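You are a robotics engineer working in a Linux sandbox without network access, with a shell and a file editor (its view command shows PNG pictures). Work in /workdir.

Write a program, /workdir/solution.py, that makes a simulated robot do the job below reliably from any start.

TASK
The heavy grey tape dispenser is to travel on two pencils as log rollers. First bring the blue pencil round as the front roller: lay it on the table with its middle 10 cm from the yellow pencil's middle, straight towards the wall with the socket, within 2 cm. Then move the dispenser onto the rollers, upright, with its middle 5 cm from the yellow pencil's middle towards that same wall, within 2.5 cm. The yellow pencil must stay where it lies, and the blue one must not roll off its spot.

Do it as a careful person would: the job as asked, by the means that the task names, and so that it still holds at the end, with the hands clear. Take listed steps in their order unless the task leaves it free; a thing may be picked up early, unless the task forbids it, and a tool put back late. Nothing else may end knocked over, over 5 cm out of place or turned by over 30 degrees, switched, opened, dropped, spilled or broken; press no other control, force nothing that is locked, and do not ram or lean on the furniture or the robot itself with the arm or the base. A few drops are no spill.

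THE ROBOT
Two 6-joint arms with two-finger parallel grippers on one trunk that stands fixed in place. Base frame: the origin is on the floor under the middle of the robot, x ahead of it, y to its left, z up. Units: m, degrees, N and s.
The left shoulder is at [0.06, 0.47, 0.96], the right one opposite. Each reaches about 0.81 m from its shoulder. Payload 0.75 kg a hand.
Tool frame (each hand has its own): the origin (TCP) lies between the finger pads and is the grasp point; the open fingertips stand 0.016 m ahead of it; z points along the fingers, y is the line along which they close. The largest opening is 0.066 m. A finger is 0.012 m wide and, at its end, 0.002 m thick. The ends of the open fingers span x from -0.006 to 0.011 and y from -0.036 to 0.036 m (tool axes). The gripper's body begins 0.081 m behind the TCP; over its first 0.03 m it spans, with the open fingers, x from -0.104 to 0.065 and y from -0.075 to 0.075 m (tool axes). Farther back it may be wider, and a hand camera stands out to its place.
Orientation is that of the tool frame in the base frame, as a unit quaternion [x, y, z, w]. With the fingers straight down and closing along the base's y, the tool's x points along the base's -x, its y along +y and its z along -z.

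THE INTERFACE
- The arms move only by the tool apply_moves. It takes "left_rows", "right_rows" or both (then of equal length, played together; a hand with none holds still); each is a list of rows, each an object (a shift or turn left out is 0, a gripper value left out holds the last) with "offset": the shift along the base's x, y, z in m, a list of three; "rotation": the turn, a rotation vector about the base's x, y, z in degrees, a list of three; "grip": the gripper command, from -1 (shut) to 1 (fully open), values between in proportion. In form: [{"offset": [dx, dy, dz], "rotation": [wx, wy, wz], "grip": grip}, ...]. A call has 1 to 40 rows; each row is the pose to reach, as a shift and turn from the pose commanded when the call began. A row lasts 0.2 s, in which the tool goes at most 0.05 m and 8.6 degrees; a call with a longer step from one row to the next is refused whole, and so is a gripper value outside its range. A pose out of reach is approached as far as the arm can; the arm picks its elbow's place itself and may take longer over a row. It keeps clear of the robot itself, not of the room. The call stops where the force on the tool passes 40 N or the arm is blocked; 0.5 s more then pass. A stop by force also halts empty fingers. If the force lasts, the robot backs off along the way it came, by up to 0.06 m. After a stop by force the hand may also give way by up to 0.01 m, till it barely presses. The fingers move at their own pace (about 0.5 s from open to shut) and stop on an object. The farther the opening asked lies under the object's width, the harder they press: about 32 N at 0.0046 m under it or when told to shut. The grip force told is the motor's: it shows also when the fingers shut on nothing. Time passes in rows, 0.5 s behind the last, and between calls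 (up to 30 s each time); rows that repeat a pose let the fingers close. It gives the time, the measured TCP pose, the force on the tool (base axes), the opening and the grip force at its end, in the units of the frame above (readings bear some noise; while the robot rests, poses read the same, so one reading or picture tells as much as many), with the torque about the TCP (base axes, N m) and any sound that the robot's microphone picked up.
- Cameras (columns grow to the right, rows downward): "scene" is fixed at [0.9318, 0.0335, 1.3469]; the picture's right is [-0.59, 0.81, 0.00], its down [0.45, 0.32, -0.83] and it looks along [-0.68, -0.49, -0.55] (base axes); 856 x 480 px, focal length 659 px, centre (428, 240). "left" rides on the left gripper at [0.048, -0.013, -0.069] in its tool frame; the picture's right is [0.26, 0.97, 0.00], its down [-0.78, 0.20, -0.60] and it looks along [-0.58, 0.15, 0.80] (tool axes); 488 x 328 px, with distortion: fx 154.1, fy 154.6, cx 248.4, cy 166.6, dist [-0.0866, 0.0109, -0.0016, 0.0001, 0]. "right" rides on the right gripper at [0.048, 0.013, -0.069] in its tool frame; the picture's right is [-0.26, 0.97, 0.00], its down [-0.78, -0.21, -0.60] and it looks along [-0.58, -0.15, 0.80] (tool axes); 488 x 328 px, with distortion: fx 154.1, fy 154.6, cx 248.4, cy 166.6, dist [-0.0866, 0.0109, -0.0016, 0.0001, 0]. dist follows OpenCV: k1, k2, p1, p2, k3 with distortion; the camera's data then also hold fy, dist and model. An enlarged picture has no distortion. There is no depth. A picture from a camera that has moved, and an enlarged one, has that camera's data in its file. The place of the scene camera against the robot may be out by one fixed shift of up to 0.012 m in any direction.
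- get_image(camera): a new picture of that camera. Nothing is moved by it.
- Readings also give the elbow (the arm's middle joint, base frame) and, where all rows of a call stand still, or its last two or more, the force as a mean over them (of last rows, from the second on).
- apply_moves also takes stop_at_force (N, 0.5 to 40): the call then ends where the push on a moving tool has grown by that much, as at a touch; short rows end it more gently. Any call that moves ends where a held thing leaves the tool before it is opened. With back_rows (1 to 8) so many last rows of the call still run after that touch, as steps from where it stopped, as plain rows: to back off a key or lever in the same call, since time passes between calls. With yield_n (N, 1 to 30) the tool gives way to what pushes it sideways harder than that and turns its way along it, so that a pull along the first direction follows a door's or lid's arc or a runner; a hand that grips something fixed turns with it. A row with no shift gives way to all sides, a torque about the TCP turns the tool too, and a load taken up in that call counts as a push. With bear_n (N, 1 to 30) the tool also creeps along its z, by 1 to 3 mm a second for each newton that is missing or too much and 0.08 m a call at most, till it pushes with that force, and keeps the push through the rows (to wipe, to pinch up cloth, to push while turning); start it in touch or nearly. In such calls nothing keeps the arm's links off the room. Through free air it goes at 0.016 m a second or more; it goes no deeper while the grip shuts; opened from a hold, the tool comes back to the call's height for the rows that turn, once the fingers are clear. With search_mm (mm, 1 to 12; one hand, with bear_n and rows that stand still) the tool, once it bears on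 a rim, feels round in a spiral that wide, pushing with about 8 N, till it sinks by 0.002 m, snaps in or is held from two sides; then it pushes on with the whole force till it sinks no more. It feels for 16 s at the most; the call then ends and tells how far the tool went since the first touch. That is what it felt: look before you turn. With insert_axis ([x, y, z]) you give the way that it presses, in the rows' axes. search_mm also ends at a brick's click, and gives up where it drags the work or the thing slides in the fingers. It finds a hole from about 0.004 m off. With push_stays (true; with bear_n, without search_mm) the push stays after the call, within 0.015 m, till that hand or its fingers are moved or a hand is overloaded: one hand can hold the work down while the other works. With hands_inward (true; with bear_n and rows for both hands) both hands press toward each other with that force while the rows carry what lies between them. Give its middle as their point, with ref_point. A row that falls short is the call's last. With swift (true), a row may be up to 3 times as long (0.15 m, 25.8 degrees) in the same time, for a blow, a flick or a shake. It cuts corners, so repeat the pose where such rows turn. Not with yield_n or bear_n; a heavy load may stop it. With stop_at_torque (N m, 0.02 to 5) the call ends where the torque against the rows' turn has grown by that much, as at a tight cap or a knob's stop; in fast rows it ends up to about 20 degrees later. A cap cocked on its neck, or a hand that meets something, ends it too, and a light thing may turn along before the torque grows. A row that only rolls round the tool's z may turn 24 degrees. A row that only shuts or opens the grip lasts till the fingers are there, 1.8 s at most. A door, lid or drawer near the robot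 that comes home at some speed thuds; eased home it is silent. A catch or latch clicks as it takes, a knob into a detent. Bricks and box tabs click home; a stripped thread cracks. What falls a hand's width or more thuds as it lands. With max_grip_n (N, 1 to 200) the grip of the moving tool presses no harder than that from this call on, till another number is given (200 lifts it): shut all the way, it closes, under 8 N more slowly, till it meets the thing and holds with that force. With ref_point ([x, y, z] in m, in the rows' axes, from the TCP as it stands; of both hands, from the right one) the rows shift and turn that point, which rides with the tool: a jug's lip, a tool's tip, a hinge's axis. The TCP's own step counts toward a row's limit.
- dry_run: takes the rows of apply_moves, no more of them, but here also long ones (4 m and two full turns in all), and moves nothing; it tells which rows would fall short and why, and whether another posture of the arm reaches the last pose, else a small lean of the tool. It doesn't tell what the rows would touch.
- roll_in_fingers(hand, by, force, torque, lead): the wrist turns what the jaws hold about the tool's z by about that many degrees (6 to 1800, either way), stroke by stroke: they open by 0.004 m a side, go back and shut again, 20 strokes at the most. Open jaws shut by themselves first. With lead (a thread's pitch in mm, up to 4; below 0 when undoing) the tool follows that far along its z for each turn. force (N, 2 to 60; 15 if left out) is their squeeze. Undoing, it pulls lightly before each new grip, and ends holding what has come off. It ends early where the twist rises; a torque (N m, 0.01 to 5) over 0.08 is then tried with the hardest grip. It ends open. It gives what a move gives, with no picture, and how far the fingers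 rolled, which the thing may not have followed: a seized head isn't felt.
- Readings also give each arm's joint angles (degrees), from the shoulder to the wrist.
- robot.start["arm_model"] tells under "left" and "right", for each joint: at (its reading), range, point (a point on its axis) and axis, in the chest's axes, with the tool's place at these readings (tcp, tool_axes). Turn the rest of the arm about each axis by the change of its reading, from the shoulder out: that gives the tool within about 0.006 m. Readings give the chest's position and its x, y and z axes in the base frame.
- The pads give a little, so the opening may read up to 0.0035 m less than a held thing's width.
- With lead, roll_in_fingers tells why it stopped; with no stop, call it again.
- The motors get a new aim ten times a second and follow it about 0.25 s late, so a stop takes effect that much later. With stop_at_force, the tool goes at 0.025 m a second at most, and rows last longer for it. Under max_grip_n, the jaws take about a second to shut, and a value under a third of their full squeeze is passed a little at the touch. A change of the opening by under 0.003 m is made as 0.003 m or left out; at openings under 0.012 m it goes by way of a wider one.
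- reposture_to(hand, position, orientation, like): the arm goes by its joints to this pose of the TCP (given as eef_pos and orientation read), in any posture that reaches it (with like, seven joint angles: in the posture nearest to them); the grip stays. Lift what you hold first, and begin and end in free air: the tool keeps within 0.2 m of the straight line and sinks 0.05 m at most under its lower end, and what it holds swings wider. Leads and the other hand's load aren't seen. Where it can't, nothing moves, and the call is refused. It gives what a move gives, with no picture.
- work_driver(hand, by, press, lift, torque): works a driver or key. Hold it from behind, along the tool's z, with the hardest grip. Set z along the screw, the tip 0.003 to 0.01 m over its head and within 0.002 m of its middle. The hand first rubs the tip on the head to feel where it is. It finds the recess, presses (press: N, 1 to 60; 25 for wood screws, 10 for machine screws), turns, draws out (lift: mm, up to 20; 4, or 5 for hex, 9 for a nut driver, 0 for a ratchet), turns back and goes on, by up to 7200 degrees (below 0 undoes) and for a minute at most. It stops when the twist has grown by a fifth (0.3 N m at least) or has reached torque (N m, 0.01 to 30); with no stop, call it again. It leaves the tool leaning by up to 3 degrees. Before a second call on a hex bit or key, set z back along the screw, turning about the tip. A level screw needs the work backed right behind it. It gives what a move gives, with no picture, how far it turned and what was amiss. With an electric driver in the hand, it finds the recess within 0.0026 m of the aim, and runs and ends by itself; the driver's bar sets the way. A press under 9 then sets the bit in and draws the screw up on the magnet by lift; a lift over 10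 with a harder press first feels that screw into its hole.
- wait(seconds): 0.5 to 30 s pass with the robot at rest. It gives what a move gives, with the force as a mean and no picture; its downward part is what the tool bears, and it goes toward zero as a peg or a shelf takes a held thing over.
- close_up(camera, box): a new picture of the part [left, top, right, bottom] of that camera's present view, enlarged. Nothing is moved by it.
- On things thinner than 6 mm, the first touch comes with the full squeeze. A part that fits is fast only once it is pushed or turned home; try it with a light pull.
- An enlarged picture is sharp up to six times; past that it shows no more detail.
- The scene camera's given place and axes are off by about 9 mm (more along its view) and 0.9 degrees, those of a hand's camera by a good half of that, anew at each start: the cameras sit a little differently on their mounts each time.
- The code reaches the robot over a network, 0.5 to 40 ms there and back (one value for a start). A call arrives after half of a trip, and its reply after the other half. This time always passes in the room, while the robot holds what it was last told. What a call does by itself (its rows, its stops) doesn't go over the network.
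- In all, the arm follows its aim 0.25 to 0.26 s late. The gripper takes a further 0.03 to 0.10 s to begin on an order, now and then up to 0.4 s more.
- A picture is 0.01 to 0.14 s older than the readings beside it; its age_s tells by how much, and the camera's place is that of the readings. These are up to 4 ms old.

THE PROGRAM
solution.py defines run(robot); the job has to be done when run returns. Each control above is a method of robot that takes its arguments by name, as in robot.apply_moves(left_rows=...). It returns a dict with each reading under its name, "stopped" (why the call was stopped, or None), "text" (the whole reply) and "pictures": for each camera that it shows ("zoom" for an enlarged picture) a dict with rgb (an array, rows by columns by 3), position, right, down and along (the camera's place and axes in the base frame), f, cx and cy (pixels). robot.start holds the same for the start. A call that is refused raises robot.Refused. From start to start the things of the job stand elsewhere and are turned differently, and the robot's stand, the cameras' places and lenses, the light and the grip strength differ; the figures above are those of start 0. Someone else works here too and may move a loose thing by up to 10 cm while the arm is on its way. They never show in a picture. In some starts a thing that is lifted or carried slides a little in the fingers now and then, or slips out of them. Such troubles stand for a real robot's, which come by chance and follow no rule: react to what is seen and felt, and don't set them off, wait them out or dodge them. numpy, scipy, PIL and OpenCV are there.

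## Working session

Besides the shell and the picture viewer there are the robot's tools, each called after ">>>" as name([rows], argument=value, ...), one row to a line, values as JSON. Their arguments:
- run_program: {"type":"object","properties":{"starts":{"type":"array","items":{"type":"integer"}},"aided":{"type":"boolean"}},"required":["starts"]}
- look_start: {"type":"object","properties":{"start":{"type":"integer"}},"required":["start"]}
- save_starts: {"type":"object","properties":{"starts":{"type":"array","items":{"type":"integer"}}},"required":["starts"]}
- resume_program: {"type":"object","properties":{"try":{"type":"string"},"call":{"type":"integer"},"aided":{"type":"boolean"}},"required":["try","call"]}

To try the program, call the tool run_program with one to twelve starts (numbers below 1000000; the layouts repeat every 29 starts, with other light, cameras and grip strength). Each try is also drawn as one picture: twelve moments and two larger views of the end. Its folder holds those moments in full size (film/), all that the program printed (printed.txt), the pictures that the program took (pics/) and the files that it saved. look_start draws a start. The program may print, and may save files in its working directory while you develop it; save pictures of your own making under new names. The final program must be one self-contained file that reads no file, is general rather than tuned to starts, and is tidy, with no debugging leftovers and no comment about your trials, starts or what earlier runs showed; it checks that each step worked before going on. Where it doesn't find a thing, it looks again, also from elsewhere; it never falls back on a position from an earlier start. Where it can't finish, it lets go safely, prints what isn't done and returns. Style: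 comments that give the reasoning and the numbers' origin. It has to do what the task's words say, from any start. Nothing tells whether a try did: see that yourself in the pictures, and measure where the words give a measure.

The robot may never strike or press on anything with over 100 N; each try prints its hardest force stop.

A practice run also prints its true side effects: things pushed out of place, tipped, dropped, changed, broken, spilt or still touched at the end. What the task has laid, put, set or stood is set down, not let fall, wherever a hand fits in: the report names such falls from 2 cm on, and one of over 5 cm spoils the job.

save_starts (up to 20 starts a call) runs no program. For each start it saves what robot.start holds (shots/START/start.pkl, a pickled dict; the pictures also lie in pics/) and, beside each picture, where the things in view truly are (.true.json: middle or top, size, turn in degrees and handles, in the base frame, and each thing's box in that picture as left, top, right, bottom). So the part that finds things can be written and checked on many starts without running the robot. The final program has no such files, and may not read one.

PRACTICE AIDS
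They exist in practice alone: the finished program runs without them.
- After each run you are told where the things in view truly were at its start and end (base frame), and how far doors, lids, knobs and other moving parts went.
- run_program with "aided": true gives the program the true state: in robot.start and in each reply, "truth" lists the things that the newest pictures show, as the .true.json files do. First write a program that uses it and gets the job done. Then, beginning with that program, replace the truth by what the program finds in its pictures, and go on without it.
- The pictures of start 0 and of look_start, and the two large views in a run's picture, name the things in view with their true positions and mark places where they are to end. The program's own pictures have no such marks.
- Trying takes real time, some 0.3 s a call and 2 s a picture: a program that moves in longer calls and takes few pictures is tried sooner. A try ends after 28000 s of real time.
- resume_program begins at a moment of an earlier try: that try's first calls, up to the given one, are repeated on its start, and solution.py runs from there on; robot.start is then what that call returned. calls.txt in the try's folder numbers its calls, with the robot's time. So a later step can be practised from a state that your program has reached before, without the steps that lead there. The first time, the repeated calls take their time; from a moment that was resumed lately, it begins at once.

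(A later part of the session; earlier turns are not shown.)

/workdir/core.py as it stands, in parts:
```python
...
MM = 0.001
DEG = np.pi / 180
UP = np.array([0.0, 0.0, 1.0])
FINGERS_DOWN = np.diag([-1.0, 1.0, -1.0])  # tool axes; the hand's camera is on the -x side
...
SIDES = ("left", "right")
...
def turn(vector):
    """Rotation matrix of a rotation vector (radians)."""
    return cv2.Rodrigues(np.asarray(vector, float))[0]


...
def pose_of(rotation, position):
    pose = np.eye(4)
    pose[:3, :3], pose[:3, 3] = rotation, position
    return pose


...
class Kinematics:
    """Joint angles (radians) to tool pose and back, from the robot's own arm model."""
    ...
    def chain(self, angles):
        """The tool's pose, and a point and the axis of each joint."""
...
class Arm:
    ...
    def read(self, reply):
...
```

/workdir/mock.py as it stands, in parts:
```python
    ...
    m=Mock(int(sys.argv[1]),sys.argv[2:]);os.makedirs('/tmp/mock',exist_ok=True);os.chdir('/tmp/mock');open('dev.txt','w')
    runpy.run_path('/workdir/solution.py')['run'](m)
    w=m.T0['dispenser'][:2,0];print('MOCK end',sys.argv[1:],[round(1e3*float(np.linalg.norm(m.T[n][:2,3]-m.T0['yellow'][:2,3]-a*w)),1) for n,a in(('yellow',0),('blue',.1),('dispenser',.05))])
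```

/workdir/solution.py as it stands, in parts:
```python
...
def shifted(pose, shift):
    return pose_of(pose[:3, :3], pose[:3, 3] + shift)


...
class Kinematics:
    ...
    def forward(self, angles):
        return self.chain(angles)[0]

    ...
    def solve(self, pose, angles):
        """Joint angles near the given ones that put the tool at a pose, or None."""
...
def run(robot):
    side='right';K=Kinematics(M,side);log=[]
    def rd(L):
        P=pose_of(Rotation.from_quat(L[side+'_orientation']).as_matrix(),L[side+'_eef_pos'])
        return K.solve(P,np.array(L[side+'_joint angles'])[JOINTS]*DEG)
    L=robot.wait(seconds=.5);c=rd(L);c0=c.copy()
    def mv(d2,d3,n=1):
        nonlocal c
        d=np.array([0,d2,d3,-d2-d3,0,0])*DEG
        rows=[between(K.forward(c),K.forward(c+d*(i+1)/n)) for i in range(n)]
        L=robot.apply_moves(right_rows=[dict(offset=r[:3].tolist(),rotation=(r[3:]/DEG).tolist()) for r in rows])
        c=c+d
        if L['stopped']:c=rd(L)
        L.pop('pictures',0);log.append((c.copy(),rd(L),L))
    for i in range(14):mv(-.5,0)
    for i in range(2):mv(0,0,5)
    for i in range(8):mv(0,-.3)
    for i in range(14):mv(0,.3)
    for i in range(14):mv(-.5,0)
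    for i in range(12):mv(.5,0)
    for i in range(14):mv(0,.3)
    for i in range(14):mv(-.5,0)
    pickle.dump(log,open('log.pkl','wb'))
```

```bash
cd /workdir && cat > t_x.py <<'E'
from core import *;import pickle,sys
s=pickle.load(open('shots/0/start.pkl','rb'));K=Kinematics(s,'right')
log=pickle.load(open(f'runs/{sys.argv[1]}/log.pkl','rb'))
for i,(c,q,L) in enumerate(log):
    F=np.r_[L['right_ft_force'],L['right_torque']];t,P,A=K.chain(q)
    tau=np.c_[np.cross(A,P[4]-P),A]@F
    print(i,(q[1:4]/DEG).round(2),((c-q)[1:4]/DEG).round(2),'tau',tau[1:4].round(1),'F',F[[0,2]],int(np.linalg.norm(F[:3])),(t[[0,2],3]*1e3).round(),'STOP' if L['stopped'] else '')
print(log[12][2]['text'])
E
python3 t_x.py 012_start0
```

```text
0 [ 60.05  46.49 -20.34] [-0.6   0.17  0.49] tau [-2.8 -2.5  0. ] F [13.1  5.6] 14 [686. 789.] 
1 [ 59.98  46.61 -20.25] [-1.04  0.04  0.9 ] tau [-1.2 -0.9 -0.1] F [2.1 1.6] 2 [686. 789.] 
2 [ 59.89  46.67 -19.75] [-1.44 -0.02  0.9 ] tau [ 1.2  1.  -0.5] F [-4.8 -2.5] 5 [686. 789.] 
3 [ 59.92  46.56 -19.54] [-1.97  0.1   1.19] tau [ 1.3  0.8 -0.4] F [-2.2 -2.4] 3 [686. 789.] 
4 [ 59.77  46.78 -19.35] [-2.33 -0.13  1.5 ] tau [ 4.   0.1 -0.5] F [21.7 -6. ] 22 [686. 789.] 
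5 [ 59.64  46.9  -18.65] [-2.7  -0.25  1.3 ] tau [ 4.8  0.3 -0.5] F [24.4 -7.1] 25 [686. 789.] 
6 [ 59.44  47.13 -17.91] [-3.   -0.48  1.06] tau [ 5.5  1.1 -0.3] F [16.7 -9.4] 19 [686. 790.] 
7 [ 59.38  47.02 -17.08] [-3.43 -0.36  0.73] tau [ 6.4  3.  -0.4] F [  0.6 -11.9] 12 [686. 790.] 
8 [ 59.42  46.75 -16.45] [-3.97 -0.1   0.6 ] tau [ 7.7  2.1 -0.3] F [ 19.8 -12.6] 23 [685. 791.] 
9 [ 59.38  46.79 -16.23] [-4.43 -0.14  0.88] tau [ 9.   2.3 -0.3] F [ 22.2 -15.3] 27 [685. 791.] 
10 [ 59.24  46.98 -15.65] [0. 0. 0.] tau [ 0.  -0.8  0.2] F [11.1  1.1] 11 [684. 791.] STOP
11 [ 59.26  46.93 -15.64] [-0.53  0.05  0.49] tau [ 1.2 -0.4 -0.1] F [11.3 -1.4] 11 [685. 791.] 
12 [ 59.18  46.97 -15.13] [-0.94  0.01  0.48] tau [ 1.8  2.2 -0.4] F [-16.3  -4.6] 17 [684. 791.] 
13 [ 59.19  46.91 -14.86] [-1.45  0.06  0.71] tau [ 3.5  0.7 -0.5] F [12.9 -5. ] 13 [684. 791.] 
14 [ 59.16  46.86 -14.36] [-1.43  0.12  0.21] tau [ 4.6  1.2 -0.4] F [11.9 -7.5] 14 [684. 791.] 
15 [ 59.03  47.1  -14.2 ] [-1.29 -0.12  0.04] tau [ 3.9  2.  -0.3] F [-1.4 -7.2] 7 [684. 791.] 
16 [ 59.05  46.79 -13.66] [-1.31 -0.11 -0.19] tau [ 4.   0.7 -0.1] F [15.4 -5.7] 16 [684. 792.] 
17 [ 59.21  46.25 -13.52] [-1.47  0.13 -0.04] tau [ 3.7  3.5 -0.1] F [-19.3  -7.7] 21 [685. 793.] 
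18 [ 59.04  46.51 -13.27] [-1.31 -0.43  0.02] tau [ 3.8  3.1 -0.1] F [-12.1  -6.7] 13 [685. 794.] 
19 [ 59.11  45.69 -12.97] [-1.38  0.09  0.02] tau [ 3.6  2.9 -0.1] F [-12.   -6.7] 13 [687. 797.] 
20 [ 59.23  45.16 -12.64] [-1.49  0.32 -0.01] tau [ 3.1  3.3 -0.1] F [-19.8  -6.4] 21 [688. 799.] 
21 [ 59.2   44.87 -12.28] [-1.47  0.31 -0.07] tau [ 3.   3.3 -0.1] F [-21.1  -6.4] 22 [690. 801.] 
22 [ 59.18  44.77 -12.01] [-1.44  0.11 -0.04] tau [ 3.6  2.2 -0.1] F [-2.3 -5.6] 6 [690. 801.] 
23 [ 59.16  44.27 -11.73] [-1.42  0.31 -0.02] tau [ 3.5  3.4 -0.1] F [-21.3  -7.9] 23 [692. 804.] 
24 [ 59.05  44.65 -11.91] [-1.32  0.23 -0.14] tau [3.5 0.4 0.2] F [17.3 -4.2] 18 [692. 804.] 
25 [ 59.11  45.54 -11.93] [-1.37 -0.36 -0.42] tau [4.4 0.8 0.1] F [17.4 -6.1] 18 [690. 798.] 
26 [ 59.08  45.55 -12.14] [-1.35 -0.07 -0.51] tau [3.4 1.2 0.2] F [ 6.5 -5.4] 8 [689. 798.] 
27 [ 59.07  45.77 -12.45] [-1.34  0.01 -0.5 ] tau [5.  0.9 0.2] F [19.8 -7. ] 21 [688. 797.] 
28 [ 59.17  45.76 -12.97] [-1.43  0.32 -0.28] tau [3.7 1.2 0.2] F [ 5.4 -6.8] 8 [688. 796.] 
29 [ 59.22  46.03 -12.93] [-1.49  0.35 -0.62] tau [4.8 0.8 0.1] F [19.2 -6.9] 20 [686. 794.] 
30 [ 59.13  46.62 -13.49] [-1.4   0.06 -0.36] tau [4.1 0.2 0. ] F [22.6 -5.6] 23 [685. 792.] 
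31 [ 59.09  46.93 -13.89] [-1.35  0.05 -0.26] tau [ 3.  -0.8  0.3] F [28.3 -2.8] 28 [684. 791.] 
32 [ 58.93  47.21 -14.  ] [-1.2   0.07 -0.45] tau [ 3.5  2.6 -0.1] F [-11.5  -7.3] 13 [683. 791.] 
33 [ 58.96  47.26 -14.55] [-1.22  0.32 -0.2 ] tau [ 2.9 -1.   0.3] F [29.8 -2.5] 30 [683. 791.] 
34 [ 58.93  47.32 -14.55] [-1.19  0.55 -0.5 ] tau [ 3.5 -1.   0.3] F [32.5 -3.6] 33 [683. 791.] 
35 [ 58.65  48.02 -15.25] [-0.91  0.16 -0.1 ] tau [ 3.4 -1.2  0.3] F [32.4 -3.7] 33 [682. 791.] 
36 [ 58.37  48.58 -15.42] [-0.64 -0.1  -0.23] tau [3.  0.4 0.1] F [ 9.  -5.6] 10 [680. 791.] 
37 [ 58.47  48.42 -15.66] [-0.73  0.36 -0.3 ] tau [2.7 0.2 0.2] F [10.8 -4.7] 12 [680. 791.] 
38 [ 58.46  48.41 -15.62] [-1.22  0.36  0.17] tau [ 3.1  0.6 -0.4] F [ 9.2 -5.5] 11 [679. 791.] 
39 [ 58.48  48.35 -15.54] [-1.74  0.43  0.59] tau [ 4.2  1.7 -0.4] F [ 1.3 -8.2] 8 [679. 791.] 
40 [ 58.39  48.44 -15.17] [-2.16  0.34  0.72] tau [ 5.9 -0.1 -0.5] F [32.3 -8.6] 33 [679. 791.] 
41 [ 58.3   48.35 -14.39] [-2.57  0.42  0.44] tau [ 7.3  1.3 -0.4] F [ 24.5 -11.8] 27 [679. 792.] 
42 [ 58.15  48.55 -13.85] [-2.92  0.23  0.4 ] tau [ 8.3  1.3 -0.3] F [ 29.  -13.5] 32 [679. 792.] 
43 [ 58.17  48.2  -13.27] [-3.43  0.58  0.32] tau [ 9.2  2.3 -0.3] F [ 24.2 -14.8] 28 [679. 793.] 
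44 [ 58.04  48.41 -12.89] [-3.81  0.37  0.44] tau [ 9.6  3.4 -0.2] F [ 12.7 -17. ] 21 [678. 793.] 
45 [ 58.08  48.31 -12.57] [0. 0. 0.] tau [ 0.9 -0.5 -0.1] F [10.3 -0.9] 10 [678. 793.] STOP
46 [ 58.11  48.32 -12.56] [-0.53 -0.    0.49] tau [ 1.7  1.8 -0.4] F [-12.1  -4.2] 12 [678. 793.] 
47 [ 58.03  48.26 -11.97] [-0.96  0.05  0.39] tau [ 3.1  0.3 -0.5] F [14.8 -4.2] 15 [678. 793.] 
48 [ 57.95  48.4  -11.39] [-1.38 -0.09  0.32] tau [ 4.4  1.1 -0.5] F [12.1 -7. ] 13 [678. 793.] 
49 [ 57.95  48.4  -11.25] [-1.87 -0.09  0.68] tau [ 5.8  0.9 -0.4] F [22.9 -8.5] 24 [678. 793.] 
50 [ 57.95  48.16 -10.63] [-2.37  0.15  0.56] tau [ 5.2  2.8 -0.3] F [ -4.2 -10.1] 11 [677. 794.] 
51 [ 57.9   48.02 -10.  ] [-2.83  0.29  0.43] tau [ 7.1  3.8 -0.2] F [ -3.6 -13.2] 13 [677. 795.] 
52 [57.91 47.95 -9.93] [-2.33  0.36 -0.14] tau [ 6.3  2.  -0.1] F [14.  -9.7] 17 [677. 795.] 
53 [ 57.95  47.95 -10.38] [-1.87  0.36 -0.2 ] tau [5.3 0.7 0.2] F [22.6 -7.5] 24 [677. 795.] 
54 [ 57.91  48.24 -10.55] [-1.33  0.07 -0.52] tau [4.  2.6 0.2] F [-7.8 -8. ] 11 [677. 794.] 
55 [ 57.87  48.26 -10.99] [-0.8   0.05 -0.58] tau [2.4 2.2 0.1] F [-12.4  -5.3] 13 [677. 794.] 
56 [ 57.79  48.54 -11.7 ] [-0.21 -0.23 -0.38] tau [1.9 1.5 0.2] F [-6.8 -4.2] 8 [678. 794.] 
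57 [ 57.9   48.7  -12.18] [ 0.17 -0.39 -0.4 ] tau [0.4 0.1 0.4] F [4.6 0.5] 4 [677. 792.] 
58 [ 57.93  48.67 -12.36] [ 0.65 -0.36 -0.72] tau [-0.6 -0.   0.4] F [0.3 2.2] 2 [677. 792.] 
59 [ 57.87  48.94 -12.86] [ 1.2  -0.63 -0.72] tau [-1.6 -0.9  0.4] F [4.1 4.1] 5 [677. 792.] 
60 [ 58.    48.84 -13.38] [ 1.58 -0.53 -0.69] tau [-3.3 -1.4  0.4] F [1.3 7.2] 7 [677. 791.] 
61 [ 58.    48.9  -13.59] [ 2.08 -0.59 -0.99] tau [-5.1 -0.6  0.5] F [-20.    8.2] 21 [677. 791.] 
62 [ 58.19  48.64 -14.19] [ 2.39 -0.33 -0.89] tau [-6.4 -1.   0.4] F [-22.9  10.6] 25 [677. 791.] 
63 [ 58.33  48.55 -14.91] [ 2.74 -0.24 -0.67] tau [-8.5 -2.   0.4] F [-22.2  14.7] 26 [678. 790.] 
64 [ 58.27  48.79 -15.18] [ 2.81 -0.18 -0.69] tau [-8.3 -5.   0.3] F [13.9 16.9] 22 [678. 790.] 
65 [ 58.05  49.38 -15.68] [ 3.03 -0.47 -0.5 ] tau [-7.3 -3.1  0.2] F [-5.4 13. ] 14 [678. 790.] 
66 [ 58.15  49.2  -15.65] [ 2.93  0.02 -0.83] tau [-7.7 -5.7  0.3] F [22.  15.9] 28 [677. 790.] 
67 [ 58.18  49.15 -15.75] [ 2.9   0.36 -1.03] tau [-8.2 -3.5  0.4] F [-6.4 14.2] 16 [677. 790.] 
68 [ 58.16  49.34 -16.33] [ 2.92  0.47 -0.74] tau [-7.1 -5.6  0.3] F [22.4 14.3] 28 [677. 789.] 
69 [ 57.83  50.19 -16.95] [ 3.24 -0.08 -0.43] tau [-7.  -6.   0.3] F [27.4 14.6] 32 [677. 789.] 
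70 [ 57.93  50.09 -17.1 ] [ 3.15  0.32 -0.58] tau [-7.4 -5.   0.2] F [12.3 13.8] 20 [676. 788.] 
71 [ 57.91  50.21 -17.38] [ 3.17  0.5  -0.59] tau [-7.4 -6.5  0.3] F [28.2 14.9] 34 [676. 788.] 
72 [ 57.88  50.31 -17.48] [ 3.19  0.7  -0.79] tau [-8.6 -5.4  0.6] F [ 8.6 14.7] 18 [675. 788.] 
73 [ 57.8   50.55 -17.79] [ 3.28  0.76 -0.78] tau [-8.6 -6.2  0.6] F [14.6 14.6] 22 [675. 788.] 
74 [ 57.55  51.15 -18.23] [ 3.52  0.46 -0.65] tau [-8.5 -7.3  0.4] F [30.3 16.8] 36 [675. 788.] 
75 [ 57.55  51.14 -18.23] [ 3.53  0.78 -0.95] tau [-8.9 -6.8  0.6] F [18.3 15.1] 25 [675. 788.] 
76 [ 57.57  51.2  -18.75] [ 3.51  1.01 -0.73] tau [-9.3 -6.9  0.7] F [15.3 15.1] 23 [674. 788.] 
77 [ 57.53  51.38 -19.07] [ 3.55  1.13 -0.71] tau [-9.3 -8.2  0.6] F [30.7 16.4] 37 [674. 787.] 
78 [ 57.33  51.74 -19.07] [ 3.25  0.77 -0.2 ] tau [-7.3 -7.   0.1] F [28.8 13.1] 34 [673. 787.] 
79 [ 57.27  51.77 -18.76] [ 2.8   0.74 -0.01] tau [-7.7 -4.7  0.1] F [ 1.1 11.7] 12 [672. 787.] 
80 [ 57.31  51.61 -18.41] [2.27 0.9  0.13] tau [-6.4 -5.2 -0.2] F [14.  10.5] 19 [671. 787.] 
81 [ 57.14  51.95 -18.23] [1.94 0.56 0.46] tau [-4.7 -5.2 -0.2] F [27.5  9.6] 30 [671. 787.] 
82 [ 56.86  52.29 -17.54] [1.72 0.22 0.27] tau [-3.6 -2.7 -0.3] F [6.4 6. ] 9 [669. 788.] 
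83 [ 56.99  51.99 -17.27] [1.08 0.52 0.5 ] tau [-1.9 -2.2 -0.6] F [8.4 2.9] 10 [668. 787.] 
84 [ 56.84  52.17 -16.67] [0.73 0.35 0.39] tau [-1.7 -2.6 -0.6] F [14.5  3.1] 15 [668. 788.] 
85 [ 56.84  52.12 -16.47] [0.24 0.39 0.69] tau [-0.2 -2.3 -0.6] F [21.   1.1] 21 [668. 788.] 
86 [ 56.81  52.12 -16.3 ] [-0.23  0.39  1.02] tau [ 0.8 -1.5 -0.6] F [15.4 -1.8] 15 [668. 788.] 
87 [ 56.59  52.3  -15.28] [-0.51  0.21  0.5 ] tau [ 2.7 -0.1 -0.6] F [11.1 -5. ] 12 [667. 788.] 
88 [ 56.63  52.1  -14.65] [-1.05  0.42  0.38] tau [ 3.   1.8 -0.3] F [-4.1 -6. ] 7 [665. 788.] 
89 [ 56.58  52.11 -14.29] [-1.5   0.4   0.52] tau [ 4.   1.3 -0.5] F [ 4.7 -7.6] 9 [665. 788.] 
90 [ 56.56  52.08 -14.02] [-1.98  0.43  0.75] tau [ 4.5  0.7 -0.2] F [13.8 -7.7] 15 [665. 788.] 
91 [ 56.41  52.26 -13.69] [-2.33  0.25  0.91] tau [ 5.8  0.5 -0.5] F [22.  -9.6] 24 [665. 789.] 
time_s: 99.6
left_eef_pos: [0.2997, 0.4689, 1.0653]
left_orientation: [-0.001, 1.0, -0.012, 0.008]
left_ft_force: [1.0, 0.1, -0.4]
left_torque: [0.02, 0.0, -0.01]
left_gripper_width: 0.0659
left_finger_force: 0.1
left_joint angles: [-1.0, -23.1, 0.0, 112.1, 1.4, 90.3, -0.9]
left_elbow: [-0.003, 0.4689, 1.2591]
right_eef_pos: [0.684, -0.411, 0.7908]
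right_orientation: [0.386, 0.907, -0.03, 0.167]
right_ft_force: [-16.3, -3.0, -4.6]
right_torque: [-0.3, -0.56, 0.22]
right_gripper_width: 0.0578
right_finger_force: 32.1
right_joint angles: [9.5, 59.2, 0.0, 46.9, -15.1, 60.2, 61.5]
right_elbow: [0.3441, -0.4222, 1.0622]
right joints allow a turn about the tool's z of: [110.0, -230.0]
chest position: [0.0, -0.0002, 0.9599]
chest axes: [[1.0, 0.0, -0.0001], [0.0, 1.0, 0.0001], [0.0001, -0.0001, 1.0]]
stops so far: 1, the hardest at 40 N
```

```bash
cd /workdir && python3 - <<'E'
s=open('solution.py').read()
s=s.replace("d=np.array([0,d2,d3,-d2-d3,0,0])*DEG","""P=K.forward(c);t,Q,_=K.chain(c+np.array([0,d2,d3,0,0,0])*DEG);d=K.solve(shifted(P,Q[4]-K.chain(c)[1][4]),c)-c""")
i=s.index("    for i in range(14):mv(-.5,0)");j=s.index("    pickle.dump")
s=s[:i]+"""    mv(-2,-.8,2)
    for k in range(3):
        for i in range(3):mv(0,-.5)
        for i in range(14):mv(-.5,-.1)
        mv(0,0,5)
        for i in range(3):mv(1,0)
        for i in range(5):mv(0,2,2)
"""+s[j:]
open('solution.py','w').write(s)
E
sed -i "s/^    F=np.r_/    q=np.array(L['right_joint angles'])[JOINTS]*DEG\n    F=np.r_/; /text/d; s/1:4/1:3/g" t_x.py
```

```text
(no output)
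```

>>> resume_program(try="011_start0", call=87)

```text
start 0: the program ran to its end; ended at 154 s after 80 calls; force stops 1, the hardest at 40 N; side effects: tape dispenser is still touched; picture: runs/013_start0/film.png
truly, at the start (base frame, m): pencil middle [0.42, -0.776, 0.764], turned -135.0 degrees; table front strip top [0.392, -0.704, 0.76], turned -135.0 degrees; tape dispenser middle [0.689, -0.421, 0.796], turned -45.0 degrees; pencil middle [0.507, -0.575, 0.764], turned -135.0 degrees
truly, at the end (base frame, m): pencil middle [0.578, -0.646, 0.764], turned -136.0 degrees; table front strip top [0.392, -0.704, 0.76], turned -135.0 degrees; tape dispenser middle [0.64, -0.43, 0.796], turned -45.0 degrees; pencil middle [0.507, -0.575, 0.764], turned -135.0 degrees; blue card middle [0.792, -0.601, 0.76], its own corners [[0.776, -0.533, 0.76], [0.722, -0.595, 0.76], [0.808, -0.669, 0.76], [0.862, -0.607, 0.76]], 100% lying open; gift box lid middle [0.894, -0.499, 0.788], turned -139.0 degrees; gift box middle [0.894, -0.499, 0.776], turned -139.0 degrees; pen cap middle [0.694, -0.7, 0.771], turned -150.0 degrees; pen cap middle [0.712, -0.707, 0.771], turned 27.0 degrees; pen cap middle [0.696, -0.732, 0.771], turned -140.0 degrees; pen cap middle [0.669, -0.739, 0.771], turned -148.0 degrees; pen cap middle [0.684, -0.739, 0.771], turned 29.0 degrees; harbour brush pen middle [0.72, -0.749, 0.77], turned -150.0 degrees; lagoon brush pen middle [0.738, -0.755, 0.77], turned 27.0 degrees; rubber stamp middle [0.93, -0.633, 0.772], turned -141.0 degrees; tumbler middle [0.997, -0.403, 0.806], turned -135.0 degrees
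```

```bash
cd /workdir && python3 t_x.py 013_start0
```

```text
0 [59.9 46.4] [-1.95 -0.55] tau [3.2 1.4] F [-0.7 -6.6] 6 [682. 789.] 
1 [59.9 46.2] [-1.95 -0.85] tau [3.9 2.8] F [-12.5  -8.1] 14 [680. 790.] 
2 [59.9 45.6] [-1.95 -0.75] tau [3.7 2.9] F [-12.   -6.9] 13 [680. 793.] 
3 [59.9 45.6] [-1.95 -1.25] tau [4.1 3.5] F [-18.4  -8.4] 20 [680. 793.] 
4 [59.9 45.3] [-2.45 -1.05] tau [5.3 3.7] F [-13.8 -10.3] 17 [679. 794.] 
5 [59.9 45.2] [-2.95 -1.05] tau [6.2 3.8] F [ -9.7 -11.7] 15 [678. 794.] 
6 [59.8 45.1] [-3.35 -1.05] tau [7.3 3.9] F [ -4.5 -13.5] 14 [677. 795.] 
7 [59.8 45. ] [-3.85 -1.05] tau [8.6 3.9] F [  2.1 -15.4] 15 [676. 796.] 
8 [59.8 44.7] [-4.35 -0.85] tau [9.  3.9] F [  4.2 -16. ] 16 [674. 797.] 
9 [59.8 44.6] [-4.85 -0.85] tau [11.2  3.7] F [ 19.4 -19.2] 27 [673. 797.] 
10 [59.7 44.5] [-5.25 -0.85] tau [11.3  4.3] F [ 13.5 -19.6] 23 [672. 798.] 
11 [59.7 44.4] [-5.75 -0.85] tau [13.2  4.8] F [ 18.3 -22.5] 29 [670. 799.] 
12 [59.7 44.1] [-0.06  0.05] tau [1.2 0.6] F [ 0.6 -2.1] 2 [670. 800.] STOP
13 [59.7 44.1] [-0.56 -0.05] tau [1.9 0.8] F [-1.1 -4. ] 4 [669. 800.] 
14 [59.7 44.1] [-1.06 -0.15] tau [3.6 1.8] F [-1.4 -7. ] 7 [667. 800.] 
15 [59.7 44.1] [-1.56 -0.25] tau [5.  1.9] F [ 4.8 -9. ] 10 [665. 799.] 
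16 [59.7 44.1] [-2.06 -0.35] tau [5.7 3.3] F [ -6.6 -10.9] 12 [662. 799.] 
17 [59.6 43.9] [-2.46 -0.25] tau [6.8 3.6] F [ -5.1 -12.7] 13 [662. 801.] 
18 [59.6 43.9] [-2.46 -0.25] tau [6.9 3.3] F [ -1.2 -12.6] 12 [661. 801.] 
19 [59.6 43.9] [-1.46 -0.25] tau [5.  1.8] F [ 9.8 -7.5] 12 [663. 801.] 
20 [59.6 43.9] [-0.46 -0.25] tau [2.1 2.1] F [-9.8 -3.4] 10 [666. 801.] 
21 [59.6 44. ] [ 0.54 -0.35] tau [0.7 0.3] F [ 2.7 -0.4] 2 [670. 801.] 
22 [59.7 45.8] [ 0.44 -0.15] tau [-0.5 -1. ] F [8.4 1.5] 8 [668. 791.] 
23 [59.1 47.4] [1.04 0.25] tau [-5.2 -4.2] F [18.5 10.1] 21 [668. 790.] 
24 [58.2 49.6] [1.94 0.05] tau [-8.  -5.4] F [14.4 14.7] 21 [667. 789.] 
25 [57.4 51.5] [2.74 0.15] tau [-10.6  -6.5] F [12.  19.2] 22 [667. 788.] 
26 [56.7 53.3] [3.44 0.35] tau [-12.5  -7.4] F [12.6 23.6] 27 [667. 787.] 
27 [56.6 53.4] [ 3.54 -0.25] tau [-11.9  -5.8] F [-2.1 20.7] 20 [667. 787.] 
28 [56.6 53.3] [ 3.54 -0.65] tau [-10.8  -3. ] F [-25.8  16.9] 31 [667. 788.] 
29 [56.8 52.9] [ 3.34 -0.75] tau [-10.1  -3. ] F [-22.9  15.7] 27 [667. 788.] 
30 [57.1 52.3] [ 2.54 -0.25] tau [-8.7 -2.4] F [-22.1  13.3] 26 [667. 787.] 
31 [57.1 52.2] [ 2.04 -0.25] tau [-5.1 -1.4] F [-15.6   6.8] 17 [667. 788.] 
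32 [57.1 52.1] [ 1.54 -0.25] tau [-2.5 -1.1] F [-6.   2.5] 6 [666. 788.] 
33 [57.1 52. ] [ 1.04 -0.25] tau [-2.3 -1.3] F [-2.7  2.5] 3 [664. 788.] 
34 [57.1 51.8] [ 0.54 -0.15] tau [-0.4 -0.1] F [-4.6 -0.7] 4 [662. 788.] 
35 [57.  51.8] [ 0.14 -0.25] tau [ 0.4 -1.1] F [ 8.2 -1.9] 8 [661. 789.] 
36 [57.  51.7] [-0.36 -0.25] tau [ 1.8 -0.8] F [12.6 -4. ] 13 [659. 789.] 
37 [57.  51.6] [-0.86 -0.25] tau [3.6 1.1] F [ 4.  -7.3] 8 [657. 789.] 
38 [57.  51.5] [-1.36 -0.25] tau [4.7 2. ] F [ 1.3 -9.2] 9 [655. 789.] 
39 [56.9 51.5] [-1.76 -0.35] tau [5.3 1.5] F [  7.5 -10.2] 12 [653. 790.] 
40 [56.9 51.4] [-2.26 -0.35] tau [7.  3.2] F [  0.6 -13.1] 13 [651. 791.] 
41 [56.8 51.3] [-2.66 -0.35] tau [8.2 2.4] F [ 13.8 -14.9] 20 [650. 792.] 
42 [56.8 51.2] [-3.16 -0.35] tau [9.  4.1] F [  2.6 -16.4] 16 [647. 792.] 
43 [56.8 51.1] [-3.66 -0.35] tau [10.   4.2] F [  6. -18.] 18 [646. 792.] 
44 [56.7 51. ] [-3.56 -0.25] tau [9.9 3.9] F [  8.4 -17.6] 19 [646. 794.] 
45 [56.7 51. ] [-2.56 -0.25] tau [7.5 2.1] F [ 17.4 -11.7] 21 [649. 794.] 
46 [56.6 51. ] [-1.46 -0.25] tau [5.2 1.4] F [13.5 -7.9] 15 [652. 795.] 
47 [56.6 51.1] [-0.46 -0.35] tau [3.5 0.5] F [14.2 -4.9] 15 [655. 795.] 
48 [56.5 52.5] [-0.36  0.25] tau [-0.  -2.3] F [22.9  1.5] 23 [654. 790.] 
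49 [55.7 54.4] [0.44 0.35] tau [-3.1 -3.5] F [18.8  6.6] 20 [654. 789.] 
50 [54.7 56.6] [1.44 0.15] tau [-3.9 -4.2] F [19.3  7.9] 21 [654. 788.] 
51 [54.  58.4] [2.14 0.35] tau [-7.5 -5.8] F [16.6 14.2] 22 [653. 787.] 
52 [53.1 60.3] [3.04 0.45] tau [-9.3 -6.8] F [16.8 17.2] 24 [653. 788.] 
53 [53.1 60.5] [ 3.04 -0.25] tau [-9.6 -4.9] F [-3.  15.8] 16 [653. 787.] 
54 [53.1 60.4] [ 3.04 -0.65] tau [-7.5 -2.4] F [-14.3  11.5] 18 [653. 787.] 
55 [53.3 60. ] [ 2.84 -0.75] tau [-7.3 -2.1] F [-15.8  11.1] 19 [653. 787.] 
56 [53.4 59.6] [ 2.24 -0.45] tau [-3.8 -0.6] F [-14.3   4.7] 15 [653. 788.] 
57 [53.4 59.5] [ 1.74 -0.45] tau [-2.5 -0.9] F [-6.6  2.6] 7 [651. 788.] 
58 [53.4 59.4] [ 1.24 -0.45] tau [-1.4 -1.8] F [4.6 0.8] 4 [650. 788.] 
59 [53.4 59.4] [ 0.74 -0.55] tau [-1.8 -2.3] F [7.9 2.2] 8 [648. 788.] 
60 [53.3 59.3] [ 0.34 -0.55] tau [ 1.2 -0.1] F [ 2.8 -3.4] 4 [646. 789.] 
61 [53.3 59.2] [-0.16 -0.55] tau [2.4 0.1] F [ 6.6 -5.3] 8 [645. 789.] 
62 [53.2 59.2] [-0.56 -0.65] tau [4.1 1.1] F [ 5.7 -8.3] 10 [642. 789.] 
63 [53.2 59.1] [-1.06 -0.65] tau [4.2 1.3] F [ 4.4 -8.6] 9 [640. 790.] 
64 [53.2 59.1] [-1.56 -0.75] tau [5.1 1.7] F [  4.2 -10.3] 11 [638. 789.] 
65 [53.1 59. ] [-1.96 -0.75] tau [6.3 2.5] F [  3.7 -12.4] 13 [636. 790.] 
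66 [53.1 58.9] [-2.46 -0.75] tau [8.  3.4] F [  3.2 -15.2] 15 [634. 791.] 
67 [53.  58.8] [-2.86 -0.75] tau [8.9 3.5] F [  6.1 -16.6] 17 [633. 792.] 
68 [53.  58.7] [-3.36 -0.75] tau [10.2  4.1] F [  6.7 -18.9] 20 [631. 792.] 
69 [53.  58.4] [-3.86 -0.55] tau [11.5  3.6] F [ 16.3 -20.7] 26 [631. 794.] 
70 [52.9 58.3] [-3.76 -0.45] tau [11.5  3.4] F [ 18.2 -20.5] 27 [632. 795.] 
71 [52.9 58.3] [-2.76 -0.45] tau [8.5 2.6] F [ 14.9 -13.9] 20 [633. 795.] 
72 [52.8 58.3] [-1.66 -0.45] tau [6.5 1. ] F [ 19.8 -10. ] 22 [637. 796.] 
73 [52.8 58.3] [-0.66 -0.45] tau [3.5 2.6] F [-5.9 -5.8] 8 [639. 797.] 
74 [52.8 59.8] [-0.66  0.05] tau [ 1.2 -2. ] F [22.3 -0.6] 22 [638. 790.] 
75 [52.1 61.6] [0.04 0.25] tau [-1.1 -3. ] F [19.5  3.3] 20 [638. 788.] 
76 [51.2 63.5] [0.94 0.35] tau [-3.1 -4.2] F [19.8  6.6] 21 [638. 789.] 
77 [50.4 65.4] [1.74 0.45] tau [-5.3 -5.3] F [18.9 10.6] 21 [637. 788.] 
78 [49.6 67.5] [2.54 0.35] tau [-6.4 -6.4] F [22.7 13. ] 26 [636. 787.] 
```

```bash
cd /workdir && cat > t_lift.py <<'E'
from core import *;import re,pickle,sys,glob
for run in sys.argv[1:]:
    s=int(run.split('start')[1])%29;d=pickle.load(open(f'shots/{s}/start.pkl','rb'));K={k:Kinematics(d,k) for k in SIDES};R=None;n=0
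    for l in open(f'runs/{run}/dev.txt'):
        w=l.split()
        if w[0]=='plan':
            wall=-45*DEG*(s==0);R=turn(UP*(wall+(w[1]!='dispenser')*np.pi/2))@turn([0,-float(w[3])*DEG,0])@FINGERS_DOWN;load=w[1]=='dispenser';n=0
            if load:print('\n',run,l.strip()[:30],end=' ')
        m=re.match(r'  #\d+ t\S+ (\w+) \d+ \[(.*?)\] F \[(.*?)\] T \[(.*?)\] w (\S+) (\S+)',l)
        if m and R is not None and float(m[6])>20 and load and n<6:
            p=np.array(m[2].split(),float)*MM;F=np.array((m[3]+','+m[4]).split(','),float);k=K[m[1]];q=k.solve(pose_of(R,p),k.at)
            t,P,A=k.chain(q);tau=np.c_[np.cross(A,P[4]-P),A]@F
            if n==0:print('r',np.linalg.norm((p-P[1])[:2]).round(3),'rw',np.linalg.norm((P[4]-P[1])[:2]).round(3),end=' | ')
            print('q%.1f,%.1f t%.1f,%.1f'%(q[1]/DEG,q[2]/DEG,tau[1],tau[2]),'STOP'*('stopped' in l),end=' | ');n+=1
E
python3 t_lift.py 011_start27 011_start2 009_start1 009_start2 009_start27 008_start1 008_start2 008_start27 011_start0
```

```text
 011_start27 plan dispenser left 20.0 [ 0.4 
 011_start27 plan dispenser left 24.0 [ 0.4 r 0.4 rw 0.342 | q22.6,122.5 t-3.2,1.7  | q18.8,123.3 t5.6,3.0  | q17.7,121.7 t5.3,-0.6  | q17.9,119.7 t0.1,3.4  | q19.7,117.3 t0.0,3.3  | q21.1,114.9 t0.2,2.5  | 
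 011_start27 plan dispenser right 0.0 [ 0.4 r 0.556 rw 0.556 | q53.0,57.6 t-3.5,0.9  | q52.1,57.7 t6.5,3.4  | q52.0,57.1 t9.2,4.1  | q51.4,59.5 t1.3,3.6 STOP | q51.9,59.7 t3.1,-1.4  | q51.9,59.6 t2.8,0.2  | 
 011_start27 plan dispenser right 0.0 [ 0.4 r 0.555 rw 0.555 | q52.5,58.2 t-3.5,-0.1  | q50.9,60.6 t7.4,3.8  | q51.1,58.0 t9.7,3.3  | q50.4,61.0 t1.3,3.6 STOP | q51.2,60.8 t4.3,-0.6  | q51.2,60.9 t2.5,-1.8  | 
 011_start27 plan dispenser right 0.0 [ 0.4 r 0.549 rw 0.549 | q51.4,61.0 t-2.8,-1.8  | q49.8,62.9 t8.3,3.5  | q49.9,60.6 t10.6,2.6  | q49.2,63.4 t2.4,3.5 STOP | q50.1,63.3 t4.2,-1.2  | q50.1,63.3 t4.4,-1.2  | 
 011_start27 plan dispenser right 0.0 [ 0.4 r 0.545 rw 0.545 | q50.4,62.7 t-2.9,-1.6  | q48.5,65.7 t8.7,3.4  | q48.3,61.7 t8.1,3.8  | q47.6,64.9 t0.1,3.2 STOP | q48.3,65.8 t4.9,0.2  | q48.5,65.8 t5.6,0.7  | 
 011_start27 plan dispenser right 0.0 [ 0.4 r 0.542 rw 0.542 | q49.6,63.9 t-3.5,-1.4  | q47.6,67.0 t7.9,3.6  | q47.6,63.4 t8.7,4.1  | q46.5,67.6 t1.9,3.1 STOP | q46.8,69.3 t4.7,-1.0  | q47.3,68.4 t5.5,2.4  | 
 011_start27 plan dispenser right 0.0 [ 0.4 r 0.536 rw 0.536 | q48.4,66.5 t-2.7,-2.2  | q46.5,69.6 t8.0,3.6  | q46.3,66.2 t8.7,3.7  | q44.3,69.2 t8.7,0.6  | q42.3,73.2 t8.2,0.2  | q42.9,72.4 t2.8,0.9  | 
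 011_start27 plan dispenser right 20.0 [0.4 r 0.513 rw 0.47 | q37.8,89.4 t-2.4,1.3  | q36.4,91.1 t7.6,2.8  | q35.5,89.1 t7.7,3.6  | q36.1,85.2 t0.4,3.7  | q38.5,83.3 t0.2,3.5  | q40.1,80.0 t0.3,3.6  | 
 011_start27 plan dispenser left 24.0 [ 0.4 r 0.552 rw 0.506 | q44.4,77.9 t-3.2,1.0  | q42.4,79.9 t8.1,2.3  | q41.3,75.8 t0.1,3.3  | q43.5,73.4 t0.4,3.5  | q45.6,69.7 t0.2,3.5  | q47.8,65.3 t0.4,3.5  | 
 011_start2 plan dispenser left 0.0 [ 0.37 r 0.469 rw 0.469 | q37.4,89.7 t-2.8,-1.6  | q35.3,90.1 t7.5,3.6  | q34.2,88.6 t7.3,2.9  | q35.2,85.1 t0.1,2.9  | q37.0,83.8 t0.1,3.3  | q38.4,80.8 t0.2,3.4  | 
 009_start1 plan dispenser left 4.0 [ 0.37 r 0.44 rw 0.431 | q32.0,100.3 t-3.5,-1.4  | q29.0,101.0 t6.8,3.6  | q28.4,99.2 t6.7,3.5  | q29.6,96.0 t0.3,3.8  | q31.6,93.7 t0.2,3.8  | q33.3,90.6 t0.2,3.8  | 
 009_start2 plan dispenser left 0.0 [ 0.37 r 0.469 rw 0.469 | q37.5,89.5 t-3.1,0.5  | q35.2,90.0 t7.1,2.7  | q35.5,89.4 t1.6,-0.2  | q35.9,90.3 t0.2,-0.0  | q36.2,90.3 t0.3,0.1  | q36.5,90.4 t0.0,0.2  | 
 009_start2 plan dispenser left 0.0 [ 0.36 r 0.467 rw 0.467 | q37.1,90.2 t-3.5,-1.4  | q34.8,91.1 t7.3,3.5  | q33.3,88.9 t7.4,3.6  | q35.5,86.3 t0.5,3.7  | q35.9,84.0 t0.4,3.5  | q36.4,84.0 t0.3,-0.1  | 
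 009_start2 plan dispenser left 0.0 [ 0.37 r 0.483 rw 0.483 | q39.6,85.4 t-2.8,-2.3  | q37.3,86.3 t7.5,3.6  | q37.7,86.2 t2.2,0.0  | q37.9,86.0 t0.9,3.5  | q38.2,85.8 t-0.1,0.8  | q38.4,85.9 t0.1,-0.2  | 
 009_start2 plan dispenser left 0.0 [ 0.36 r 0.478 rw 0.478 | q39.0,86.9 t-2.8,-2.1  | q36.6,87.4 t7.3,2.2  | q35.7,85.4 t8.0,1.8  | q36.0,85.9 t3.0,0.2  | q36.4,84.9 t0.2,3.2  | q36.6,84.9 t0.1,2.0  | 
 009_start2 plan dispenser left 0.0 [ 0.36 r 0.479 rw 0.479 | q39.2,86.5 t-2.5,-0.2  | q36.6,85.8 t5.0,3.7  | q37.0,85.2 t-3.4,-2.3  | q37.0,85.2 t-6.1,-2.4  | q37.0,85.2 t-7.8,-2.6  | q37.1,85.2 t-9.4,-2.2  | 
 009_start2 plan dispenser left 0.0 [ 0.36 r 0.48 rw 0.48 | q39.3,86.1 t-3.5,-2.4  | q37.2,86.8 t7.8,3.7  | q37.6,86.1 t1.7,0.5  | q37.7,86.9 t0.6,-0.1  | q38.0,87.1 t0.2,-0.2  | q38.3,87.1 t0.2,-0.1  | 
 009_start2 plan dispenser left 0.0 [ 0.36 r 0.478 rw 0.478 | q38.7,87.0 t-3.8,-1.8  | q36.5,88.0 t7.5,3.8  | q36.2,86.3 t7.1,1.6  | q36.7,85.7 t1.8,0.3  | q36.8,86.3 t0.4,0.5  | q37.1,86.3 t0.1,-0.0  | 
 009_start2 plan dispenser left 0.0 [ 0.36 r 0.477 rw 0.477 | q38.8,87.2 t-3.3,-1.4  | q36.2,88.2 t6.9,3.0  | q36.7,87.3 t1.2,-0.1  | q36.7,88.2 t-1.0,0.1  | q36.7,88.2 t-3.0,-1.2  | q36.8,88.2 t-4.7,-3.2  | 
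 009_start2 plan dispenser left 0.0 [ 0.36 r 0.47 rw 0.47 | q37.7,89.3 t-1.9,-0.3  | q35.2,89.7 t7.0,3.5  | q33.6,87.3 t7.4,2.6  | q33.9,87.5 t2.2,-0.1  | q34.2,87.1 t0.4,3.5  | q34.6,86.6 t0.4,0.1  | 
 009_start2 plan dispenser left 0.0 [ 0.37 r 0.469 rw 0.469 | q37.7,89.7 t-3.0,-2.3  | q35.6,89.4 t7.3,3.6  | q34.7,87.7 t7.4,0.1  | q35.0,85.0 t1.5,3.4  | q35.4,84.6 t-0.1,0.2  | q35.7,85.4 t0.7,0.1  | 
 009_start2 plan dispenser left 0.0 [ 0.36 r 0.484 rw 0.484 | q39.4,84.9 t-3.3,1.0  | q37.1,84.9 t5.4,3.5  | q37.5,84.8 t0.3,0.2  | q38.0,85.4 t0.3,-0.0  | q38.2,85.5 t0.2,-0.3  | q38.5,85.8 t1.0,-0.0  | 
 009_start2 plan dispenser left 0.0 [0.369 r 0.48 rw 0.48 | q39.2,86.2 t-1.9,0.1  | q36.9,87.3 t7.4,3.4  | q37.5,86.4 t1.5,1.1  | q37.5,87.6 t0.2,1.0  | q37.8,87.6 t0.3,-0.3  | q38.0,87.7 t0.6,-0.2  | 
 009_start2 plan dispenser left 0.0 [0.369 r 0.474 rw 0.474 | q38.3,88.1 t-3.0,-1.2  | q35.9,89.0 t7.8,3.8  | q35.1,87.3 t7.4,1.5  | q33.6,88.9 t7.5,0.2  | q33.9,88.8 t2.0,0.0  | q34.2,89.0 t0.5,3.0  | 
 009_start2 plan dispenser left 0.0 [ 0.37 r 0.469 rw 0.469 | q37.4,89.7 t-2.3,-1.3  | q34.9,90.9 t7.1,3.7  | q35.3,90.5 t1.2,1.3  | q35.5,90.9 t0.0,-0.3  | q35.8,91.1 t0.3,0.3  | q36.1,91.2 t0.4,0.3  | 
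 009_start2 plan dispenser left 0.0 [ 0.37 r 0.463 rw 0.463 | q36.6,91.4 t-2.9,-1.1  | q33.6,91.5 t5.5,3.4  | q33.9,91.3 t-1.6,-2.3  | q33.9,91.3 t-6.0,1.0  | q33.9,91.2 t-8.2,-2.8  | q34.0,91.3 t-10.1,-2.1  | 
 009_start2 plan dispenser left 0.0 [ 0.37 r 0.458 rw 0.458 | q36.0,92.8 t-2.8,1.6  | q33.6,93.0 t7.3,3.6  | q31.8,91.2 t7.1,2.0  | q32.1,91.7 t1.6,-0.3  | q32.5,91.3 t0.6,3.7  | q33.0,91.2 t0.7,1.9  | 
 009_start2 plan dispenser left 0.0 [ 0.37 r 0.464 rw 0.464 | q36.6,91.1 t-3.0,-0.4  | q33.9,92.3 t7.4,3.3  | q34.2,91.8 t0.8,0.3  | q34.6,92.6 t-0.3,-0.6  | q34.9,92.9 t0.4,0.9  | q35.3,92.8 t-0.1,-0.3  | 
 009_start27 plan dispenser left 20.0 [ 0.4 r 0.424 rw 0.38 | q26.0,113.5 t-1.9,1.9  | q22.7,114.4 t6.4,3.1  | q23.2,113.6 t0.3,-0.0  | q23.7,114.6 t0.3,0.3  | q24.1,114.8 t-0.3,0.1  | q24.5,114.9 t0.0,-0.4  | 
 009_start27 plan dispenser left 20.0 [ 0.4 r 0.416 rw 0.372 | q25.0,115.5 t-2.6,-0.4  | q21.5,116.3 t6.0,2.9  | q21.3,114.8 t6.1,1.6  | q22.4,112.6 t0.3,2.6  | q23.3,112.4 t0.7,0.8  | q23.4,112.9 t0.1,-0.1  | 
 009_start27 plan dispenser left 20.0 [ 0.4 r 0.424 rw 0.38 | q26.0,113.4 t-2.6,0.8  | q22.6,114.5 t6.2,3.2  | q23.0,113.8 t0.0,0.7  | q23.5,115.1 t0.1,-0.4  | q24.1,115.5 t-0.2,1.6  | q24.4,115.8 t-0.4,2.1  | 
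 009_start27 plan dispenser left 20.0 [ 0.4 r 0.416 rw 0.372 | q25.1,115.3 t-3.0,0.2  | q21.6,116.0 t6.1,3.2  | q21.3,114.3 t6.4,-0.1  | q21.9,112.1 t0.2,3.3  | q24.4,109.5 t0.1,3.1  | q25.9,106.3 t0.1,3.4  | 
 009_start27 plan dispenser left 20.0 [ 0.4 r 0.503 rw 0.464 | q37.2,91.3 t-3.1,1.8  | q34.6,93.0 t7.0,2.8  | q34.9,92.5 t1.8,0.7  | q35.3,92.8 t0.3,0.6  | q35.6,92.8 t0.4,0.2  | q35.8,93.1 t0.4,-0.0  | 
 009_start27 plan dispenser left 20.0 [ 0.4 r 0.494 rw 0.455 | q36.2,93.8 t-3.5,-0.7  | q33.7,94.9 t7.2,3.4  | q33.1,92.9 t6.8,3.0  | q33.7,88.4 t1.1,3.5  | q35.3,85.9 t-0.0,3.2  | q37.9,82.6 t0.4,3.5  | 
 009_start27 plan dispenser right 8.0 [ 0.4 r 0.585 rw 0.57 | q56.4,50.5 t-2.3,-1.9  | q53.4,55.8 t0.2,3.5 STOP | q53.9,55.1 t-4.9,-2.4  | q54.1,54.8 t-7.8,-2.5  | q54.2,54.5 t-9.6,-4.6  | q54.4,54.2 t-11.2,-4.9  | 
 009_start27 plan dispenser right 8.0 [ 0.4 
 009_start27 plan dispenser right 12.0 [ 0. r 0.58 rw 0.558 | q53.7,57.0 t-2.3,0.5  | q51.0,61.8 t0.3,3.5 STOP | q51.7,60.7 t-4.9,-2.8  | q51.7,60.5 t-8.8,-2.0  | q51.8,60.5 t-9.3,-3.2  | q52.0,60.1 t-11.3,-4.6  | 
 009_start27 plan dispenser right 4.0 [ 0.4 
 009_start27 plan dispenser right 8.0 [ 0.4 r 0.575 rw 0.56 | q54.7,55.7 t-1.3,-1.0  | q53.1,58.3 t-0.1,3.4 STOP | q53.9,57.2 t-6.9,-4.3  | q54.0,56.9 t-7.9,-6.1  | q54.1,56.7 t-8.9,-5.2  | q54.2,56.5 t-10.3,-6.1  | 
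 009_start27 plan dispenser left 0.0 [0.409 r 0.553 rw 0.553 | q52.3,59.2 t-2.4,0.8  | q50.0,59.5 t0.5,3.4  | q50.3,60.6 t0.7,2.4  | q51.2,59.2 t2.3,0.3  | q51.3,60.0 t1.6,0.2  | q51.5,59.8 t1.1,0.0  | 
 009_start27 plan dispenser left 0.0 [0.409 r 0.55 rw 0.55 | q51.5,60.3 t-2.6,-0.0  | q49.2,61.0 t0.0,3.2  | q49.8,61.0 t0.3,-0.1  | q49.9,61.5 t0.5,0.0  | q50.1,61.6 t0.3,-0.1  | q50.5,61.6 t0.5,0.5  | 
 009_start27 plan dispenser left 0.0 [0.409 r 0.55 rw 0.55 | q51.4,60.3 t-3.8,-0.9  | q48.5,62.9 t0.6,2.9  | q48.9,63.7 t0.4,2.4  | q49.4,62.8 t0.6,3.5  | q49.7,62.6 t0.8,0.1  | q50.0,62.5 t0.4,0.1  | 
 009_start27 plan dispenser left 0.0 [0.409 r 0.541 rw 0.541 | q49.8,64.3 t-3.2,-2.2  | q47.7,63.9 t0.9,3.3  | q48.1,64.1 t0.6,0.1  | q48.5,64.4 t0.6,2.7  | q49.1,63.7 t-0.1,0.9  | q49.2,64.6 t1.2,0.4  | 
 009_start27 plan dispenser left 0.0 [0.409 r 0.539 rw 0.539 | q49.2,65.4 t-2.9,-0.3  | q47.0,65.2 t0.8,3.7  | q47.4,65.7 t0.8,1.1  | q47.8,65.4 t1.2,2.8  | q48.3,64.7 t0.4,1.4  | q48.3,65.3 t0.6,0.2  | 
 009_start27 plan dispenser left 0.0 [0.408 r 0.537 rw 0.537 | q48.8,66.1 t-3.3,-1.3  | q46.1,67.3 t0.7,3.3  | q46.5,67.4 t0.6,1.1  | q47.1,67.0 t0.8,0.3  | q47.2,67.5 t0.5,0.1  | q47.5,67.7 t0.1,0.4  | 
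 009_start27 plan dispenser left 0.0 [0.408 r 0.533 rw 0.533 | q47.9,67.6 t-3.7,-1.3  | q45.4,68.4 t0.5,3.3  | q45.8,68.6 t0.5,0.2  | q46.3,68.8 t0.4,3.4  | q46.5,68.9 t0.4,2.1  | q46.8,69.3 t-0.1,3.2  | 
 009_start27 plan dispenser left 0.0 [0.408 r 0.529 rw 0.529 | q47.4,69.2 t-2.3,0.7  | q44.8,68.6 t2.2,3.5  | q45.1,68.0 t4.5,0.3  | q45.3,68.6 t3.9,0.3  | q45.4,67.9 t1.4,3.6  | q46.1,68.3 t0.9,0.2  | 
 011_start0 plan dispenser right 24.0 [ 0. r 0.628 rw 0.579 | q60.7,45.5 t-3.0,0.9  | q58.2,50.2 t8.1,2.6  | q58.0,47.9 t9.9,3.9  | q57.6,50.0 t1.2,3.4 STOP | q58.1,50.9 t4.5,-0.5  | q58.0,50.9 t4.4,-0.2  | 
 011_start0 plan dispenser right 20.0 [ 0. r 0.618 rw 0.576 | q59.7,47.4 t-2.4,0.1  | q57.4,50.5 t7.8,2.9  | q58.0,46.7 t9.9,4.3  | q57.1,50.1 t1.7,3.5 STOP | q57.8,51.1 t4.5,-0.9  | q57.7,51.4 t5.8,-0.0  | 
 011_start0 plan dispenser right 20.0 [ 0. r 0.611 rw 0.569 | q57.7,51.3 t-3.7,1.0  | q55.7,54.7 t9.6,2.1  | q55.9,53.2 t13.8,4.2  | q55.5,54.8 t1.5,2.5 STOP | q55.8,55.1 t1.3,-1.9  | q55.7,55.2 t0.9,-1.6  | 
 011_start0 plan dispenser right 16.0 [ 0. r 0.605 rw 0.571 | q57.6,50.4 t-3.4,-1.2  | q55.6,53.3 t7.8,2.5  | q55.6,52.2 t11.4,4.1  | q55.3,53.6 t1.1,2.2 STOP | q55.7,54.2 t2.1,-1.6  | q55.6,54.3 t2.0,-1.1  | 
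 011_start0 plan dispenser right 12.0 [ 0. r 0.596 rw 0.57 | q57.0,50.8 t-3.4,-0.9  | q55.0,52.8 t6.4,3.8  | q56.0,49.5 t1.5,0.6 STOP | q56.0,51.5 t2.9,0.1  | q56.6,50.7 t3.9,1.2  | q56.8,50.8 t2.4,0.4  | 
 011_start0 plan dispenser right 12.0 [ 0. r 0.598 rw 0.571 | q57.7,49.9 t-3.3,1.1  | q56.1,52.1 t8.9,2.7  | q55.8,50.7 t11.7,4.2  | q55.4,52.8 t1.2,3.5 STOP | q55.7,53.9 t3.7,-1.0  | q55.7,53.9 t3.8,-0.9  | 
 011_start0 plan dispenser right 8.0 [ 0.5 r 0.592 rw 0.574 | q58.2,48.1 t-3.7,-2.1  | q56.1,51.2 t8.1,1.9  | q56.1,51.4 t1.5,0.1 STOP | q56.0,52.6 t-0.3,-2.4  | q56.0,52.6 t-2.1,-2.6  | q56.0,52.6 t-5.9,-3.9  | 
 011_start0 plan dispenser right 4.0 [ 0.5 r 0.583 rw 0.574 | q58.4,48.3 t-1.7,-0.8  | q56.9,47.5 t5.9,3.5  | q56.8,49.0 t1.8,1.1 STOP | q57.0,51.1 t4.8,-0.5  | q56.9,51.1 t5.2,-0.4  | q56.9,51.1 t2.3,-0.4  | 
 011_start0 plan dispenser right 4.0 [ 0.5 r 0.581 rw 0.572 | q57.5,49.5 t-4.1,-3.0  | q55.1,53.5 t8.5,3.8  | q55.6,51.6 t1.4,0.1 STOP | q55.6,53.1 t2.7,-1.4  | q56.3,51.3 t1.3,0.9  | q56.5,51.3 t-3.3,-1.0  | 
 011_start0 plan dispenser right 4.0 [ 0.5 r 0.578 rw 0.569 | q56.6,51.1 t-4.3,0.1  | q54.5,54.3 t7.7,3.4  | q54.4,54.2 t12.3,3.5  | q54.5,54.6 t1.9,2.1 STOP | q54.6,55.2 t1.8,-1.7  | q54.6,55.1 t-2.4,-1.7  | 
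 011_start0 plan dispenser right 0.0 [ 0.5 r 0.57 rw 0.57 | q57.0,50.6 t-3.9,-1.0  | q55.0,52.7 t7.8,3.7  | q55.0,53.2 t2.3,0.9 STOP | q55.1,54.3 t2.4,-1.3  | q55.1,54.4 t0.9,-1.7  | q55.1,54.4 t-2.6,-1.8  | 
```

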